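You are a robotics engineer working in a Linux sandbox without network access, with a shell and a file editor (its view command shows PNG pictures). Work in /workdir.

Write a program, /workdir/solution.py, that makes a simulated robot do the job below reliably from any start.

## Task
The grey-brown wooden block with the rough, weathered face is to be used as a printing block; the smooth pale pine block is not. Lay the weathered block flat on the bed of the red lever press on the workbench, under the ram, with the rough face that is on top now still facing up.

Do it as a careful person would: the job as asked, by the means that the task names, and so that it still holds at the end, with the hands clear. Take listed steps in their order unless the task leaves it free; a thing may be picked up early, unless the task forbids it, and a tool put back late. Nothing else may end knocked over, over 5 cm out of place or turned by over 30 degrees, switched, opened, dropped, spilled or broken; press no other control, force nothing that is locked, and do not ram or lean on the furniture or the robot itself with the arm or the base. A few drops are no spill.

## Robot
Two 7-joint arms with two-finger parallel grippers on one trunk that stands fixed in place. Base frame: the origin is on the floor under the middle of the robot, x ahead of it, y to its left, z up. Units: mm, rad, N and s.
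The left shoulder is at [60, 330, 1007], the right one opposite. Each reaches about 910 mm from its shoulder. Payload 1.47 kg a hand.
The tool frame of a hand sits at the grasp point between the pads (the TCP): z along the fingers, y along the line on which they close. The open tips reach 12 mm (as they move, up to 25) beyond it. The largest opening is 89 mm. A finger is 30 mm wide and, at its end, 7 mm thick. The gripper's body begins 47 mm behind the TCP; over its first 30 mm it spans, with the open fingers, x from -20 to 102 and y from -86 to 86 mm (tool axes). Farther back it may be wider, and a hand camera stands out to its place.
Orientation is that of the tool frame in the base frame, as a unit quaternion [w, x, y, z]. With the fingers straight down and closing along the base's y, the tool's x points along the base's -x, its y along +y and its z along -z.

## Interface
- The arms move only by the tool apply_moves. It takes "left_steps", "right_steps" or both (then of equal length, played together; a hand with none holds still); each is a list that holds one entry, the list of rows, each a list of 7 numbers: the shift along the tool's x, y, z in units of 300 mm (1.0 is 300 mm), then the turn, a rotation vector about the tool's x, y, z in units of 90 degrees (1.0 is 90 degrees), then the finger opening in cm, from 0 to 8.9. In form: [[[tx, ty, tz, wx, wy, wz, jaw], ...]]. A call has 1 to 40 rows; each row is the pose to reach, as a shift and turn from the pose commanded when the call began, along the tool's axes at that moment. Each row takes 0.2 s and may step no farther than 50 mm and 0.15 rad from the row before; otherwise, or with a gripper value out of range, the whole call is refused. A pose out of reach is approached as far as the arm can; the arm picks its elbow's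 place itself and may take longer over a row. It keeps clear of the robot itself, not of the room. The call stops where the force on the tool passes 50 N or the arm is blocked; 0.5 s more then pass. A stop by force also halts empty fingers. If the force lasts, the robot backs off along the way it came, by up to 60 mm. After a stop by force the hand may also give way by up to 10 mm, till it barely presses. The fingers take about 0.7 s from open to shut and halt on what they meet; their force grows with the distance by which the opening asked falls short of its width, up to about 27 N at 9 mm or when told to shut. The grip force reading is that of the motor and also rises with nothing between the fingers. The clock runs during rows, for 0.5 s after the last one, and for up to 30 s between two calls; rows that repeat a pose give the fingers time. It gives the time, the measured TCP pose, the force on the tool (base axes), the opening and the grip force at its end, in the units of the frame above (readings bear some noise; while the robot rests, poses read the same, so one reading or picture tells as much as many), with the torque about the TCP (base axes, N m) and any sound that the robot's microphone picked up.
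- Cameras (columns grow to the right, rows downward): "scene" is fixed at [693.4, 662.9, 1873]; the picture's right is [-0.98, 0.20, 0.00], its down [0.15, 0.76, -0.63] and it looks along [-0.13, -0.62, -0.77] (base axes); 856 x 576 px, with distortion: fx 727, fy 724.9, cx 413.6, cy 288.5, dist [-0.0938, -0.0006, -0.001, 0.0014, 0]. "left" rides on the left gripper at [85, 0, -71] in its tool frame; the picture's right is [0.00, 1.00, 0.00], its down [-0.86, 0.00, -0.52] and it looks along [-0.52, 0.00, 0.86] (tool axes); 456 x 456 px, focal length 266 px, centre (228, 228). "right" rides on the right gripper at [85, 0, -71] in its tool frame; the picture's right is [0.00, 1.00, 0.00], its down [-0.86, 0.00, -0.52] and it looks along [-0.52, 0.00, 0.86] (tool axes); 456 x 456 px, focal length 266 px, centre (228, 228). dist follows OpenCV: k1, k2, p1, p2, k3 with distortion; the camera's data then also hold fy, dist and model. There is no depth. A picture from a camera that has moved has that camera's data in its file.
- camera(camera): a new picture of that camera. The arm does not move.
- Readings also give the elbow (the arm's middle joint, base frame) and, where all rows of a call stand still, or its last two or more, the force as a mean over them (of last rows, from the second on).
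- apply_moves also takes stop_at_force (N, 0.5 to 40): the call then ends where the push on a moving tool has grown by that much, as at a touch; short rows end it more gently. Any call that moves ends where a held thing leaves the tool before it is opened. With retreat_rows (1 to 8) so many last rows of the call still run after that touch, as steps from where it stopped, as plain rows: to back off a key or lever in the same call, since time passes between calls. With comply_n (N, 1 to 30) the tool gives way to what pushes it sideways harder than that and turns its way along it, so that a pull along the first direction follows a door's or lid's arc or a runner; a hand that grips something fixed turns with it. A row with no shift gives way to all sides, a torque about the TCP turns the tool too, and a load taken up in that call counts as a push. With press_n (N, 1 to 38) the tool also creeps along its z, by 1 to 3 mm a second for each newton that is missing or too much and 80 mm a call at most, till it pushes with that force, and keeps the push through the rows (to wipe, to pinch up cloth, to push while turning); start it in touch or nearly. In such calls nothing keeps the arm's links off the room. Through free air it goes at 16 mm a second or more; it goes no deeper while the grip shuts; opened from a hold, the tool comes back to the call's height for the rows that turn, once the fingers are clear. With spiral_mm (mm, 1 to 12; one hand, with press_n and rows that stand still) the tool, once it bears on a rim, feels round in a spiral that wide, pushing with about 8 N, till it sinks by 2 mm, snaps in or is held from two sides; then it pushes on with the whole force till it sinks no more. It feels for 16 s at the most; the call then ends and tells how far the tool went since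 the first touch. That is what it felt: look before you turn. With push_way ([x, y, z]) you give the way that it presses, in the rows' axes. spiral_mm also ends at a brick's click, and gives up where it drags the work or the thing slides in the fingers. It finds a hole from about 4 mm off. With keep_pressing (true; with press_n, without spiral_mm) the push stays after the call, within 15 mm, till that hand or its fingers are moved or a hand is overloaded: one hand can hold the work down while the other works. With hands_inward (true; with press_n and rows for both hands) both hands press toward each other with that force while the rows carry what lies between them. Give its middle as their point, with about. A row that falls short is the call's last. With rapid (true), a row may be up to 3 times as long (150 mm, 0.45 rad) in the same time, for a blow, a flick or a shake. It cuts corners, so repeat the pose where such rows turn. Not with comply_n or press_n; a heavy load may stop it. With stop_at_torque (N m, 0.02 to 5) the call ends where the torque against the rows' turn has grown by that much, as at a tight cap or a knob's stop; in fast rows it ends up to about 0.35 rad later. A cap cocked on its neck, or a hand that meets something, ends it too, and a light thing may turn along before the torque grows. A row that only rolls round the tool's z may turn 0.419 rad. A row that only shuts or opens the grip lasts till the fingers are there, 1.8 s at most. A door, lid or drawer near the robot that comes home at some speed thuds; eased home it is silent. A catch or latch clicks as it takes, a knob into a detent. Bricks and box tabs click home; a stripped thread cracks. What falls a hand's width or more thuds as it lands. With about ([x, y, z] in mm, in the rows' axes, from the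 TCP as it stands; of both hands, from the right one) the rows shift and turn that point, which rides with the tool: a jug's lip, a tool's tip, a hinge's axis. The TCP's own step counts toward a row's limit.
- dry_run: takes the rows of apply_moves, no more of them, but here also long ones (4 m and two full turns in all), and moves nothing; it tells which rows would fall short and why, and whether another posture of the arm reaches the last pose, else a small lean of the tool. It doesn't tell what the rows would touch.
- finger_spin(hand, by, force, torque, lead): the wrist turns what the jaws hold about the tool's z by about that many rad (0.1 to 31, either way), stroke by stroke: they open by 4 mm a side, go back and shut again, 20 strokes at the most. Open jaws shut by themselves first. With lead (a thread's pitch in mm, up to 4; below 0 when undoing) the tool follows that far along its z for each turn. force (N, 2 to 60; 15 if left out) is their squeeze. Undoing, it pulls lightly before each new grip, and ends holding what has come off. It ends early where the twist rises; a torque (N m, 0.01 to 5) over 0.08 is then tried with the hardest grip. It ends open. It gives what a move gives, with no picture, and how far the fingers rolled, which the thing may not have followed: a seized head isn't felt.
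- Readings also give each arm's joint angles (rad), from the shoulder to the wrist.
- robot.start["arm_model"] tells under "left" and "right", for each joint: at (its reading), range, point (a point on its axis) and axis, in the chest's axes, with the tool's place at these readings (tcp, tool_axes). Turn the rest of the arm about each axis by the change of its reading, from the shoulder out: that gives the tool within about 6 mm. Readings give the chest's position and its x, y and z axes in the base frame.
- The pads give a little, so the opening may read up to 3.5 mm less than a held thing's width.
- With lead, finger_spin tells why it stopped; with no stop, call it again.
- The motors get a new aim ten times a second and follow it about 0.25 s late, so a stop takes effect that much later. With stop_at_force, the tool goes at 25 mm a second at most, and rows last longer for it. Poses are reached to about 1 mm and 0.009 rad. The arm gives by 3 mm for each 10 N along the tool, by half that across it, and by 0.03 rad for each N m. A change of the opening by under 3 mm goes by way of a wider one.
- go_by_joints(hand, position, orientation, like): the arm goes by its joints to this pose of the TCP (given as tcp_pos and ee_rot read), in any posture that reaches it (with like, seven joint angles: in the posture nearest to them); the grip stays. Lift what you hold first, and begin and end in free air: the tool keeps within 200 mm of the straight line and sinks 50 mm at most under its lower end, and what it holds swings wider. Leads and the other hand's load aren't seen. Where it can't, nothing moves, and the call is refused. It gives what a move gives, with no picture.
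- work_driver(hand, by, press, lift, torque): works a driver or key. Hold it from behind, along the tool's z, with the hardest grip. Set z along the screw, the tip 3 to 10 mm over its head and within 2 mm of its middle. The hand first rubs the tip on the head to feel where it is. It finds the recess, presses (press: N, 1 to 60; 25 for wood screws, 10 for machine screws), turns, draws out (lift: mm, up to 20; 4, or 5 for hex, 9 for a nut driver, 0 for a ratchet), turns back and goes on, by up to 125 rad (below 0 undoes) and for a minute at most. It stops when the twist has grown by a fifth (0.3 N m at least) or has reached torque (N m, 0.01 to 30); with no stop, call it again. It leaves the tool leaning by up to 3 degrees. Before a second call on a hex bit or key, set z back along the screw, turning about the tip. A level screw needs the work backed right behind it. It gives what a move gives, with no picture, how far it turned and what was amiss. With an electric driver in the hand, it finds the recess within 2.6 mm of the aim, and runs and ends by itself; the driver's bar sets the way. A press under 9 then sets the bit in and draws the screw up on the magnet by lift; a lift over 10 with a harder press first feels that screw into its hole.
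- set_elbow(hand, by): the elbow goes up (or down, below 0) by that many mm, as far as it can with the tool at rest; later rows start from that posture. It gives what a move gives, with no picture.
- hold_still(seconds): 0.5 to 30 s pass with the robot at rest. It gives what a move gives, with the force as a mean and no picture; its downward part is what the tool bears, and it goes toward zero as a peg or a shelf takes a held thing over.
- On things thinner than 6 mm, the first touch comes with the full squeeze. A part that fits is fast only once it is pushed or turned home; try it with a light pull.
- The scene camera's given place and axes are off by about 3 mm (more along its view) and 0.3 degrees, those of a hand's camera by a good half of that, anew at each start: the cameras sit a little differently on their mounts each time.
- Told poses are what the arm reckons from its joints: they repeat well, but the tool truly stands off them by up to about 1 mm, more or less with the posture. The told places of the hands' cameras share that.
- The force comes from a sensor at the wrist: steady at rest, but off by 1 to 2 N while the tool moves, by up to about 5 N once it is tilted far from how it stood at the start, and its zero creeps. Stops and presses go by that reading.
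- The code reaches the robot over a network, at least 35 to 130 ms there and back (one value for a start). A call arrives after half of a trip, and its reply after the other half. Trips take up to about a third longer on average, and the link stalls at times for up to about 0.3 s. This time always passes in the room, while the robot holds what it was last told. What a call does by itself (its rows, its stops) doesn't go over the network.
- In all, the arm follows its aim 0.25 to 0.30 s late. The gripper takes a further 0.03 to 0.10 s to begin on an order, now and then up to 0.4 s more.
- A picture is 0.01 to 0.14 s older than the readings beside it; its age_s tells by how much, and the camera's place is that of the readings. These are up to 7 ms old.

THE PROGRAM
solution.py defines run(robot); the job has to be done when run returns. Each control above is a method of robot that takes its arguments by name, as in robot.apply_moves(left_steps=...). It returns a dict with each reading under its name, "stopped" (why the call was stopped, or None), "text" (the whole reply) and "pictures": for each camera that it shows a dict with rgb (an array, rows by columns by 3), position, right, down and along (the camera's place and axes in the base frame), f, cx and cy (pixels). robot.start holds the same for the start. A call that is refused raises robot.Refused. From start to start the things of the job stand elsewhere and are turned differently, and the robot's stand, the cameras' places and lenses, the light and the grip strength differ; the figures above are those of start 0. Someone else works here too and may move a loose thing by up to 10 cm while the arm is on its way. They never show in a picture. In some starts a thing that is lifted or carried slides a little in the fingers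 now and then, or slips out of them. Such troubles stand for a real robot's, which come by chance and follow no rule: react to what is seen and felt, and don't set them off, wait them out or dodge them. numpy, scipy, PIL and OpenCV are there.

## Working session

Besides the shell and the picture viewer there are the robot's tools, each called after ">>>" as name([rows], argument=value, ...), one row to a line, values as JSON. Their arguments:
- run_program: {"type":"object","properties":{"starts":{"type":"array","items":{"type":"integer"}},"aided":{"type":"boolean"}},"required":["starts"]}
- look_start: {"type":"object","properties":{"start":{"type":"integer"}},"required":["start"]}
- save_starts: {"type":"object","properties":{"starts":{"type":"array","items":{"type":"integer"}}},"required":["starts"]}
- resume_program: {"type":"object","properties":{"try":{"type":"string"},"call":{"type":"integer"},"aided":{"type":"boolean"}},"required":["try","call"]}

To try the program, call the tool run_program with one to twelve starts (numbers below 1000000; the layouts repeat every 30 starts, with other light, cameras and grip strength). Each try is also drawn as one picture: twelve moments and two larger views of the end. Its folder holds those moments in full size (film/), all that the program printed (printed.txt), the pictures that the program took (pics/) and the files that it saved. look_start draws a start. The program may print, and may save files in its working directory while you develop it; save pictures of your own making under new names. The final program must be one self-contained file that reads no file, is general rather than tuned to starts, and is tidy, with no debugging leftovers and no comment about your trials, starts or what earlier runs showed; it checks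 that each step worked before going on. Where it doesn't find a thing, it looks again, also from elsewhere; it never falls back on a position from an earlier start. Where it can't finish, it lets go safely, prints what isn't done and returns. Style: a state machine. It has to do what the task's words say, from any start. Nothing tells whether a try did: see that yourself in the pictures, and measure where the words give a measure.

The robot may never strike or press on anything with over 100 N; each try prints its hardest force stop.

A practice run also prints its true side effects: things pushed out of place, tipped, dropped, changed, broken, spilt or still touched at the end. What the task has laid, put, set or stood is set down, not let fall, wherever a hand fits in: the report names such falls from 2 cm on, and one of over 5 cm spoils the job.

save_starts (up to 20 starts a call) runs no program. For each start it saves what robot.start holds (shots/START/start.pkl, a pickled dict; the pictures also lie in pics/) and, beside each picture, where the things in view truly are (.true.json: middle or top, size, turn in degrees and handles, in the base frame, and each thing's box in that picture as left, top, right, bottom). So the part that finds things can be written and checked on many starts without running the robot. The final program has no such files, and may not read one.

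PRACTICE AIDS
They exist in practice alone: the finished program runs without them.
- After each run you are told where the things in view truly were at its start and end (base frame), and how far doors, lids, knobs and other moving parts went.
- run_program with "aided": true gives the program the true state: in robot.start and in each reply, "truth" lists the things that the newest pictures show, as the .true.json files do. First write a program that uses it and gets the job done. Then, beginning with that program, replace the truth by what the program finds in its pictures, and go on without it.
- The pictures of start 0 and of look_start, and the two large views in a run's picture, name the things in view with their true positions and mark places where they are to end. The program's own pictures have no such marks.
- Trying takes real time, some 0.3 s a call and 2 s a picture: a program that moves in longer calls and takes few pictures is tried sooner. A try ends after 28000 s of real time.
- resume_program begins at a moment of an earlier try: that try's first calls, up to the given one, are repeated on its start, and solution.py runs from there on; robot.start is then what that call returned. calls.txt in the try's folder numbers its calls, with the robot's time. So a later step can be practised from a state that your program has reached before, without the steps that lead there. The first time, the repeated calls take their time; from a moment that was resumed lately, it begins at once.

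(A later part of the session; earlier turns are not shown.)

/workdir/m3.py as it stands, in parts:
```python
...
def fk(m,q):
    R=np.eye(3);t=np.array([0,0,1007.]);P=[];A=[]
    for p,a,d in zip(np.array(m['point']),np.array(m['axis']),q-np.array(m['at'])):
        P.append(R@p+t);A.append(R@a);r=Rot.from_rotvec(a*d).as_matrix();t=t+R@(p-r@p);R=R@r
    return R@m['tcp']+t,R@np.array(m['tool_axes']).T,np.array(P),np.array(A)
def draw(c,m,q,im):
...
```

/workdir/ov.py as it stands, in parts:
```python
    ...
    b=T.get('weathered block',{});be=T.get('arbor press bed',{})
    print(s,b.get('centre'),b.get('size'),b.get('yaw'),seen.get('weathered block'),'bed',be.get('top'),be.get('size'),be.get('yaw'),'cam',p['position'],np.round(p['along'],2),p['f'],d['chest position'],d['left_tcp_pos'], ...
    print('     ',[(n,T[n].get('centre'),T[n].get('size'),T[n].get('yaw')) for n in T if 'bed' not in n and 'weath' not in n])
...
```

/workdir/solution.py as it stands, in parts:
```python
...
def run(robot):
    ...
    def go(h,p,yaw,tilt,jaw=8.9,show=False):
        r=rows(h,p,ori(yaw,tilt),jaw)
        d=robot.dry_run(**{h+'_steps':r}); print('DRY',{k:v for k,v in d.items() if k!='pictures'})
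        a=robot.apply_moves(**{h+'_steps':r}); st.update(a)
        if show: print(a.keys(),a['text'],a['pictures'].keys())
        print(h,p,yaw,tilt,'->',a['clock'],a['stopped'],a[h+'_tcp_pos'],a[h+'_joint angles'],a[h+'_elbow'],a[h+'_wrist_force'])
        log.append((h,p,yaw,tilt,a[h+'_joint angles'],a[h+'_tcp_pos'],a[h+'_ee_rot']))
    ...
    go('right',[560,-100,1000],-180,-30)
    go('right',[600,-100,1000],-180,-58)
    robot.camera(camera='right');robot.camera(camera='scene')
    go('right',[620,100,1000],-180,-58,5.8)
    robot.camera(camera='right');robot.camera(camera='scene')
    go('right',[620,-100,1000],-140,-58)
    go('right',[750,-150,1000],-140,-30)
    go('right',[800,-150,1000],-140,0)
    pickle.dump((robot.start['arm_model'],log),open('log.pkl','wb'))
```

View /workdir/pics/a.png

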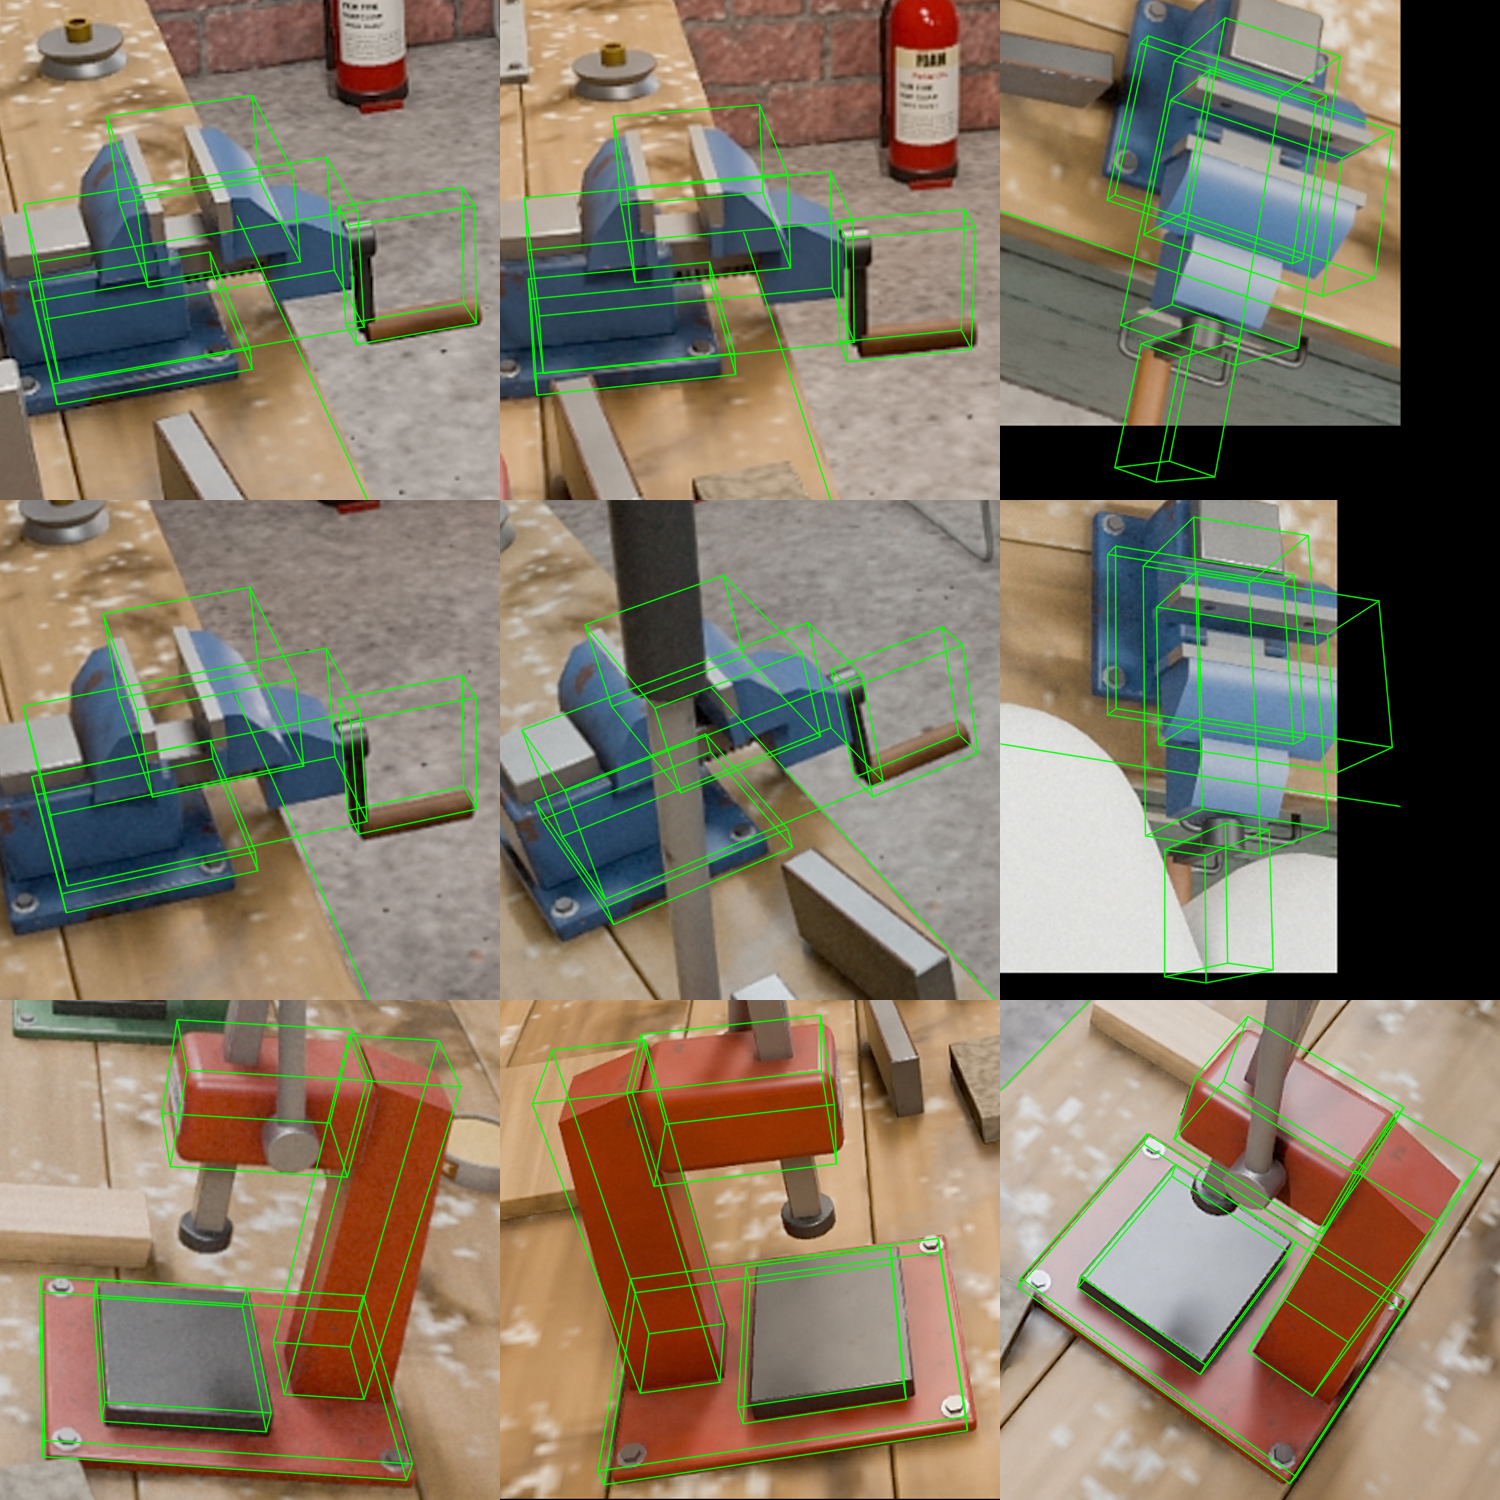

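View /workdir/pics/b.png

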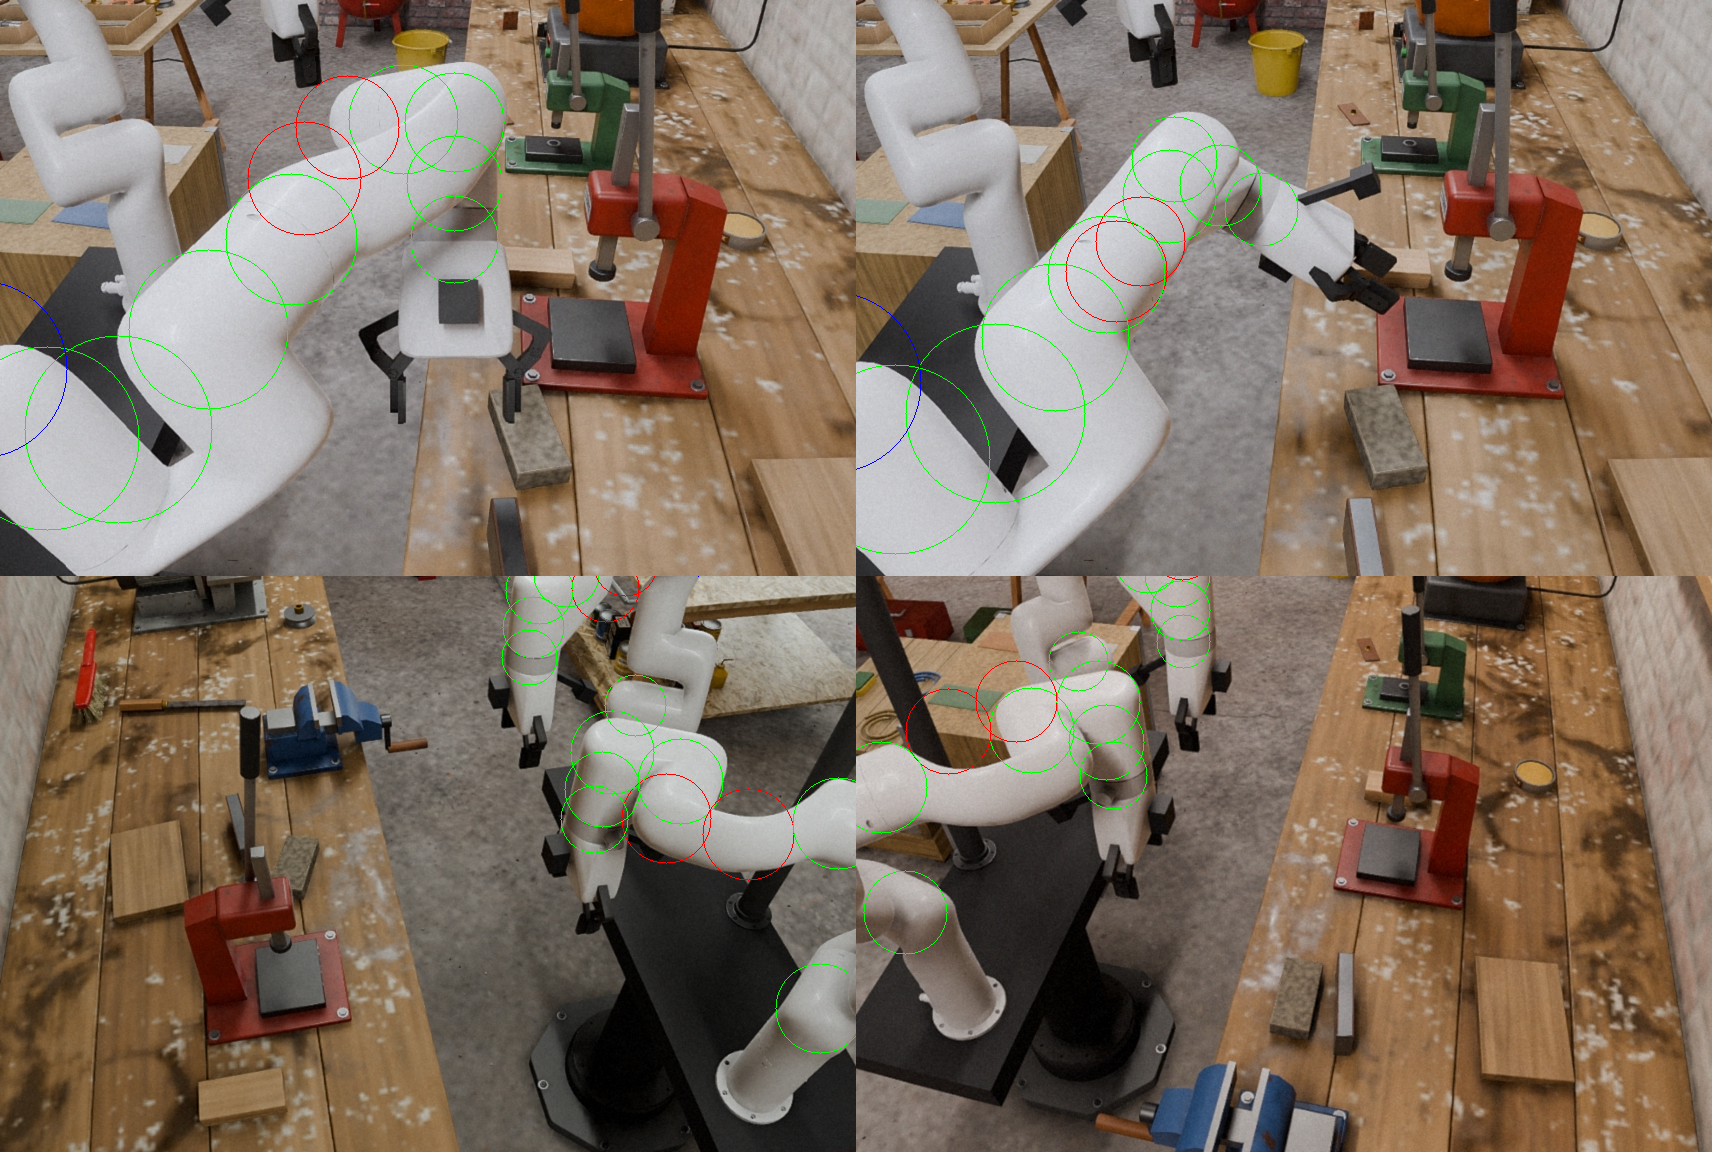

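```bash
mkdir -p /workdir/src; cd /workdir; cat > src/a_head.py <<'E'
"""Lay the weathered block on the bed of the red lever press, under the ram.

The head of the press leaves no room for a hand from above, so the block is held near one end
by a leaning hand and brought in level from the front. A block that cannot be taken like that
where it lies is first shifted to a better spot on the bench.

Units are mm and rad, in the base frame.
A "place" of a thing is (x, y, z, yaw, pitch, roll), taken at the middle of its underside.
A "pose" of a tool is (x, y, z, yaw, lean). Its fingers close along a level line; they point
straight down at lean 0, and ahead along the yaw, camera underneath, at a positive lean.
"""
import itertools
from collections import Counter, namedtuple
from dataclasses import dataclass, replace
from enum import Enum, auto

import cv2
import numpy as np
from scipy.optimize import minimize
from scipy.spatial.transform import Rotation

DEG = np.pi / 180
SIDE = {"left": 1, "right": -1}

# ---------------------------------------------------------------------------------------------
# Shapes of the things, as boxes (low corner, high corner) in each thing's own frame
# ---------------------------------------------------------------------------------------------
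BENCH_Z = 860.0
BED_HEIGHT = 30.0
LENGTH, WIDTH, THICKNESS = 120.0, 58.0, 28.0
BLOCK = ((-LENGTH / 2, -WIDTH / 2, 0), (LENGTH / 2, WIDTH / 2, THICKNESS))
STEEL = ((-70, -12.5, 0), (70, 12.5, 60))

# The press has its origin on the bench under the ram, with x toward its column.
PLATE = ((-85, -80, 0), (135, 80, 14))
BED = ((-50, -60, 14), (50, 60, BED_HEIGHT))
BOLTS = [((x - 9, y - 9, 14), (x + 9, y + 9, 21)) for x in (-72, 122) for y in (-67, 67)]
COLUMN = ((66, -26, 14), (118, 26, 242))
HEAD = ((-31, -28, 182), (68, 28, 244))
RAM = [((-16, -16, 114), (16, 16, 126)), ((-10, -10, 126), (10, 10, 326))]
LEVER = [((9, -56, 196), (43, -28, 230)), ((0, -50, 230), (32, -34, 320)),
         ((-16, -50, 320), (17, -34, 410)), ((-40, -56, 400), (8, -28, 520))]
PRESS_FOOT = [PLATE, BED, *BOLTS]
PRESS_FRAME = [COLUMN, HEAD, *RAM, *LEVER]

VICE = [((-60, -75, 0), (85, 75, 20)), ((-150, -42, 0), (80, 42, 90)),
        ((-105, -62, 55), (30, 62, 130)), ((-245, -15, -30), (-150, 15, 65))]


def turn(yaw, pitch=0.0, roll=0.0):
    """Rotation matrices for (arrays of) yaw, pitch and roll."""
    angles = np.stack(np.broadcast_arrays(yaw, pitch, roll), -1)
    (cy, cp, cr), (sy, sp, sr) = (np.moveaxis(f(angles), -1, 0) for f in (np.cos, np.sin))
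    entries = [cy * cp, cy * sp * sr - sy * cr, cy * sp * cr + sy * sr,
               sy * cp, sy * sp * sr + cy * cr, sy * sp * cr - cy * sr,
               -sp, cp * sr, cp * cr]
    return np.stack(entries, -1).reshape(angles.shape[:-1] + (3, 3))


def tool_axes(pose):
    return turn(pose[..., 3], np.pi - pose[..., 4])


def flat_place(x, y, yaw, z=BENCH_Z):
    return np.array([x, y, z, yaw, 0.0, 0.0])


def to_base(place, points):
    return np.asarray(points, float) @ turn(*place[3:]).T + place[:3]


def to_local(place, points):
    return (np.asarray(points, float) - place[:3]) @ turn(*place[3:])


def moved(pose, ahead=0.0, up=0.0, aside=0.0):
    """A pose or place shifted along its own yaw, upward and to its left."""
    result = np.array(pose, float)
    result[:3] += turn(pose[3]) @ (ahead, aside, up)
    return result


def nearest_angle(angle, near, period=2 * np.pi):
    return angle + period * np.round((near - angle) / period)


def facing(place, yaw):
    """The same place of a block, described from the end that suits this yaw best."""
    result = np.array(place, float)
    result[3] = nearest_angle(place[3], yaw, np.pi)
    result[4:] *= np.sign(np.cos(result[3] - place[3]))
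    return result


def box_points(box, spacing):
    """A grid of points that fills a box."""
    ticks = [np.linspace(a, b, int(np.ceil((b - a) / spacing)) + 1) for a, b in zip(*box)]
    return np.stack(np.meshgrid(*ticks, indexing="ij"), -1).reshape(-1, 3)


class Solids:
    """Placed boxes, for tests of distance and of sight."""

    def __init__(self, placed_boxes):
        axes = [turn(*place[3:]) for place, _ in placed_boxes]
        middles = [to_base(place, np.mean(box, 0)) for place, box in placed_boxes]
        self.axes = np.stack(axes, -1).reshape(3, -1).T.astype(np.float32)
        self.middle = np.stack([m @ a for m, a in zip(middles, axes)], -1)[..., None]
        self.half = np.stack([np.ptp(box, axis=0) / 2 for _, box in placed_boxes], -1)[..., None]
        self.middle, self.half = np.float32(self.middle), np.float32(self.half)

    def _local(self, points):
        """Coordinates indexed by axis, box and point."""
        flat = np.float32(points).reshape(-1, 3)
        return (self.axes @ flat.T).reshape(3, -1, len(flat)) - self.middle

    def distance(self, points):
        """From each point to the nearest box; negative inside one."""
        excess = np.abs(self._local(points)) - self.half
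        gap = np.sqrt((np.maximum(excess, 0) ** 2).sum(0)) + np.minimum(excess.max(0), 0)
        return gap.min(0).reshape(np.shape(points)[:-1])

    def hide(self, eye, points):
        """Whether a box stands between the eye and each point."""
        start = self._local(eye)
        step = 1 / (self._local(points) - start + np.float32(1e-4))
        a, b = (-self.half - start) * step, (self.half - start) * step
        enter, leave = np.minimum(a, b).max(0), np.maximum(a, b).min(0)
        hit = (enter < leave) & (leave > 0) & (enter < 0.99)
        return hit.any(0).reshape(np.shape(points)[:-1])


@dataclass
class World:
    """Places of the things as last seen (None: not seen), and the x of the bench's front edge."""
    press: np.ndarray = None
    block: np.ndarray = None
    steel: np.ndarray = None
    pine: np.ndarray = None
    vice: np.ndarray = None
    edge: float = None

    def obstacles(self, margin=0.0):
        """All but the weathered block, grown by a margin; the press's foot only sideways."""
        things = [(self.press, PRESS_FOOT, 0.0), (self.press, PRESS_FRAME, margin),
                  (self.steel, [STEEL], margin), (self.pine, [BLOCK], margin),
                  (self.vice, VICE, margin)]
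        return Solids([(place, box + np.outer((-1, 1), (margin, margin, above)))
                       for place, boxes, above in things if place is not None for box in boxes])

    def goal(self):
        """The block's place under the ram, a hair short so that it stays off the column."""
        return moved(self.press, ahead=-2.0, up=BED_HEIGHT)


E
cat > src/b_robot.py <<'E'
# ---------------------------------------------------------------------------------------------
# The robot's shape and its moves
# ---------------------------------------------------------------------------------------------
OPEN = 89.0
FAST, STEADY, SLOW = 40.0, 18.0, 2.0  # mm a row
TURN_RADIUS = 330.0                   # mm of travel that one rad of turning counts for


def fingertip(jaw):
    """How far the tips reach beyond the TCP; they swing forward as they close."""
    return np.sqrt(55.0 ** 2 - (jaw / 2 - 8.9) ** 2) - 30.0


def finger_drop(jaw, lean):
    """How far the lowest corner of the fingers lies under the TCP."""
    return fingertip(jaw) * np.cos(lean) + 15.0 * abs(np.sin(lean))


def hand_balls(jaw):
    """The hand as balls (x, y, z, radius) in the tool frame."""
    y, tip = jaw / 2, fingertip(jaw)
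    finger = [(((-15, y, tip - 42), (15, y + 7, tip)), 15, 0),
              (((-6, y + 8, tip - 46), (6, y + 8, tip - 14)), 12, 6),
              (((0, y + 14, tip - 56), (0, y + 14, tip - 56)), 1, 10),
              (((0, y + 24, tip - 66), (0, y + 24, tip - 66)), 1, 10),
              (((0, y + 33, tip - 77), (0, y + 33, tip - 77)), 1, 10),
              (((0, 58, -78), (0, 58, -78)), 1, 11),
              (((0, 46, -150), (0, 46, -150)), 1, 16)]
    body = [(((0, -30, -67), (0, 30, -67)), 20, 22),
            (((-12, -27, -120), (12, 27, -95)), 27, 26),
            (((0, 0, -255), (0, 0, -150)), 27, 44),
            (((-59, -17, -118), (-42, 17, -82)), 18, 0),  # box on the back of the gripper
            (((91, 0, -81), (91, 0, -81)), 1, 21),        # camera
            (((62, 0, -102), (62, 0, -102)), 1, 14)]      # its stalk

    def balls(parts):
        return np.array([(*point, radius) for box, spacing, radius in parts
                         for point in box_points(box, spacing)])

    return np.vstack([balls(finger), balls(finger) * (1, -1, 1, 1), balls(body)])


def riding(poses, points):
    """Points of the tool frame in the base frame, for each pose."""
    return points @ np.swapaxes(tool_axes(poses), -1, -2) + poses[..., None, :3]


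def travel(a, b):
    return max(np.linalg.norm(b[:3] - a[:3]), TURN_RADIUS * np.linalg.norm(b[3:] - a[3:]))


def steps(path, size, dwell=0):
    """Poses at most this far apart along a path, without its first; each corner is repeated."""
    poses = []
    for a, b in zip(path, path[1:]):
        poses += [*np.linspace(a, b, int(travel(a, b) / size) + 2)[1:], *[b] * dwell]
    return np.array(poses)


class Chain:
    """An arm's kinematics, to foresee the postures that it takes along a path."""

    def __init__(self, start, hand):
        model = start["arm_model"][hand]
        chest, origin = np.array(start["chest axes"]), np.array(start["chest position"])
        self.side = SIDE[hand]
        self.rest = np.array(model["at"])
        self.points = np.array(model["point"] + [model["tcp"]]) @ chest + origin
        self.axes = np.array(model["axis"]) @ chest
        self.tool = (np.array(model["tool_axes"]) @ chest).T
        self.low, self.high = (np.array(model["range"]) + (0.04, -0.04)).T
        self.low[3] = 0.7  # the elbow is never quite stretched
        self.shoulder = self.points[0]

    def heading(self, point):
        return np.arctan2(point[1] - self.shoulder[1], point[0] - self.shoulder[0])

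    def may_reach(self, poses):
        """A quick test that only rules out what is plainly too far."""
        wrist = poses[..., :3] - 247 * tool_axes(poses)[..., 2]
        return np.linalg.norm(wrist - self.shoulder, axis=-1) < 718

    def forward(self, joints):
        """For rows of joint angles: the joints' points and the TCP, their axes, the tool axes."""
        angles = (joints - self.rest)[..., None] * self.axes
        turns = Rotation.from_rotvec(angles.reshape(-1, 3)).as_matrix().reshape(-1, 7, 3, 3)
        for i in range(1, 7):
            turns[:, i] = turns[:, i - 1] @ turns[:, i]
        links = np.einsum("njab,jb->nja", turns, np.diff(self.points, axis=0))
        points = self.shoulder + np.cumsum(np.concatenate([0 * links[:, :1], links], 1), 1)
        return points, np.einsum("njab,jb->nja", turns, self.axes), turns[:, 6] @ self.tool

    def _step(self, joints, position, orientation):
        """The least change of the joints toward a pose, and the error before it."""
        (points,), (axes,), (tool,) = self.forward(joints[None])
        spin = orientation @ tool.T
        error = np.r_[(position - points[7]) / 300, (spin - spin.T)[(2, 0, 1), (1, 2, 0)] / 2]
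        jacobian = np.vstack([np.cross(axes, points[7] - points[:7]).T / 300, axes.T])
        for _ in range(2):
            change = jacobian.T @ np.linalg.solve(jacobian @ jacobian.T + 1e-4 * np.eye(6), error)
            stuck = ((joints <= self.low) & (change < 0)) | ((joints >= self.high) & (change > 0))
            if not stuck.any():
                break
            jacobian[:, stuck] = 0
        return change / max(1.0, np.abs(change).max() / 0.15), np.linalg.norm(error)

    def follow(self, joints, poses):
        """The joint angles at each of these poses, or None if the arm falls short."""
        postures = []
        for position, orientation in zip(poses[:, :3], tool_axes(poses)):
            for _ in range(6):
                change, error = self._step(joints, position, orientation)
                joints = np.clip(joints + change, self.low, self.high)
                if error < 0.006:
                    break
            else:
                return None
            postures.append(joints)
        return np.array(postures)

    def forearm(self, postures):
        """Middles of balls, about 50 mm in radius, that cover the wrist, forearm and elbow."""
        points, axes, _ = self.forward(postures)
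        wrist, back, bulge = points[:, 4], self.side * axes[:, 4], self.side * axes[:, 5]
        balls = [wrist + along * back + out * bulge for along, out in
                 ((0, -20), (0, 55), (50, 60), (100, 45), (160, 0), (210, 0), (260, 0))]
        balls.append(wrist + 310 * back + 70 * self.side * axes[:, 3])
        return np.stack(balls + [points[:, 3]], 1)


class Arm:
    """One arm of the robot. Both arms share the dict of the newest readings."""

    def __init__(self, robot, hand, readings):
        self.robot, self.hand, self.readings = robot, hand, readings
        self.chain = Chain(robot.start, hand)
        self.jaw = OPEN
        self.home = np.array([340, 300 * SIDE[hand], 1170, 20 * DEG * SIDE[hand], 0])

    def read(self, name):
        return np.array(self.readings[f"{self.hand}_{name}"], float)

    @property
    def axes(self):
        return Rotation.from_quat(np.roll(self.read("ee_rot"), -1)).as_matrix()

    @property
    def joints(self):
        return self.read("joint angles")

    @property
    def pose(self):
        """The measured pose, with the yaw counted on as the last joint is wound."""
        axes = self.axes
        yaw = np.arctan2(-axes[0, 1], axes[1, 1])
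        lean = np.arctan2(axes[:, 2] @ turn(yaw)[:, 0], -axes[2, 2])
        wound = SIDE[self.hand] * (np.pi + self.joints[6])
        return np.r_[self.read("tcp_pos"), nearest_angle(yaw, wound), lean]

    def _rows(self, poses):
        shifts = (poses[:, :3] - self.read("tcp_pos")) @ self.axes / 300
        turns = Rotation.from_matrix(self.axes.T @ tool_axes(poses)).as_rotvec() / (np.pi / 2)
        rows = np.column_stack([shifts, turns, np.full(len(poses), self.jaw / 10)])
        return {f"{self.hand}_steps": [rows.tolist()]}

    def _play(self, poses, **options):
        for part in np.array_split(poses, -(-len(poses) // 40)):
            self.readings.update(self.robot.apply_moves(**self._rows(part), **options))
            if self.readings["stopped"]:
                return False
        return True

    def move(self, path, speed, **options):
        """Go through the poses of a path; tell whether the tool got to its end."""
        poses = steps([self.pose, *path], speed, dwell=1)[:-1]
        return self._play(poses, **options) and travel(self.pose, path[-1]) < 12

    def set_jaw(self, jaw):
        self.jaw = jaw
        self._play(np.array([self.pose] * 3))

    def can_go(self, path):
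        """Ask the robot itself whether it can follow a path."""
        path = [self.pose, *path]
        size = max(60.0, sum(map(travel, path, path[1:])) / (40 - len(path)))
        return "fall short" not in self.robot.dry_run(**self._rows(steps(path, size)))["text"]

    def raise_elbow(self):
        """At home, bring the arm back to its easy posture if the elbow has sunk."""
        if self.read("elbow")[2] < self.chain.shoulder[2] + 200:
            quaternion = np.roll(Rotation.from_matrix(tool_axes(self.home)).as_quat(), 1)
            try:
                reply = self.robot.go_by_joints(
                    hand=self.hand, position=self.home[:3].tolist(),
                    orientation=quaternion.tolist(), like=self.chain.rest.tolist())
            except self.robot.Refused:
                reply = self.robot.set_elbow(hand=self.hand, by=100)
            self.readings.update(reply)


E
cat > src/t1.py <<'E'
import pickle
def run(robot):
    rd=dict(robot.start); A={h:Arm(robot,h,rd) for h in SIDE}; T={}; log=[]
    def upd(r):
        for x in r.get('truth',[]): T[x['name']]=x
    upd(robot.start)
    def snap(tag,cams):
        for c in cams:
            r=robot.camera(camera=c); upd(r)
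            log.append((tag,c,r['pictures'][c],{k:v for k,v in rd.items() if k not in('pictures','text')},dict(T)))
    def say(t,a): print(t,rd['clock'],rd['stopped'],np.round(a.pose[:3],1),np.round(a.pose[3:]/DEG,1),a.read('finger_gap'),a.read('grasp_force'),a.read('wrist_force'),a.read('moment'),a.joints,a.read('elbow'))
    def blk():
        b=T['weathered block']; print('   block',b['centre'],b['yaw'],b['tilt']); return flat_place(*b['centre'][:2],b['yaw']*DEG)
    X,Y,_=T['arbor press bed']['top']
    A['left'].move([np.array([X-210,Y+80,1190,10*DEG,10*DEG])],FAST);say('look',A['left'])
    A['right'].move([np.array([X-210,Y-290,1190,-8*DEG,10*DEG])],FAST);say('look',A['right'])
    snap('survey',['left','right','scene']); print(r.keys() if 0 else '')
    pickle.dump(log,open('log.pkl','wb'))
E
cat src/a_head.py src/b_robot.py src/t1.py > solution.py; python3 -c "import solution as s; print(s.hand_balls(70).shape, s.fingertip(89), s.fingertip(58))"
```

```text
(115, 4) 11.924217345109732 21.195605280140988
```

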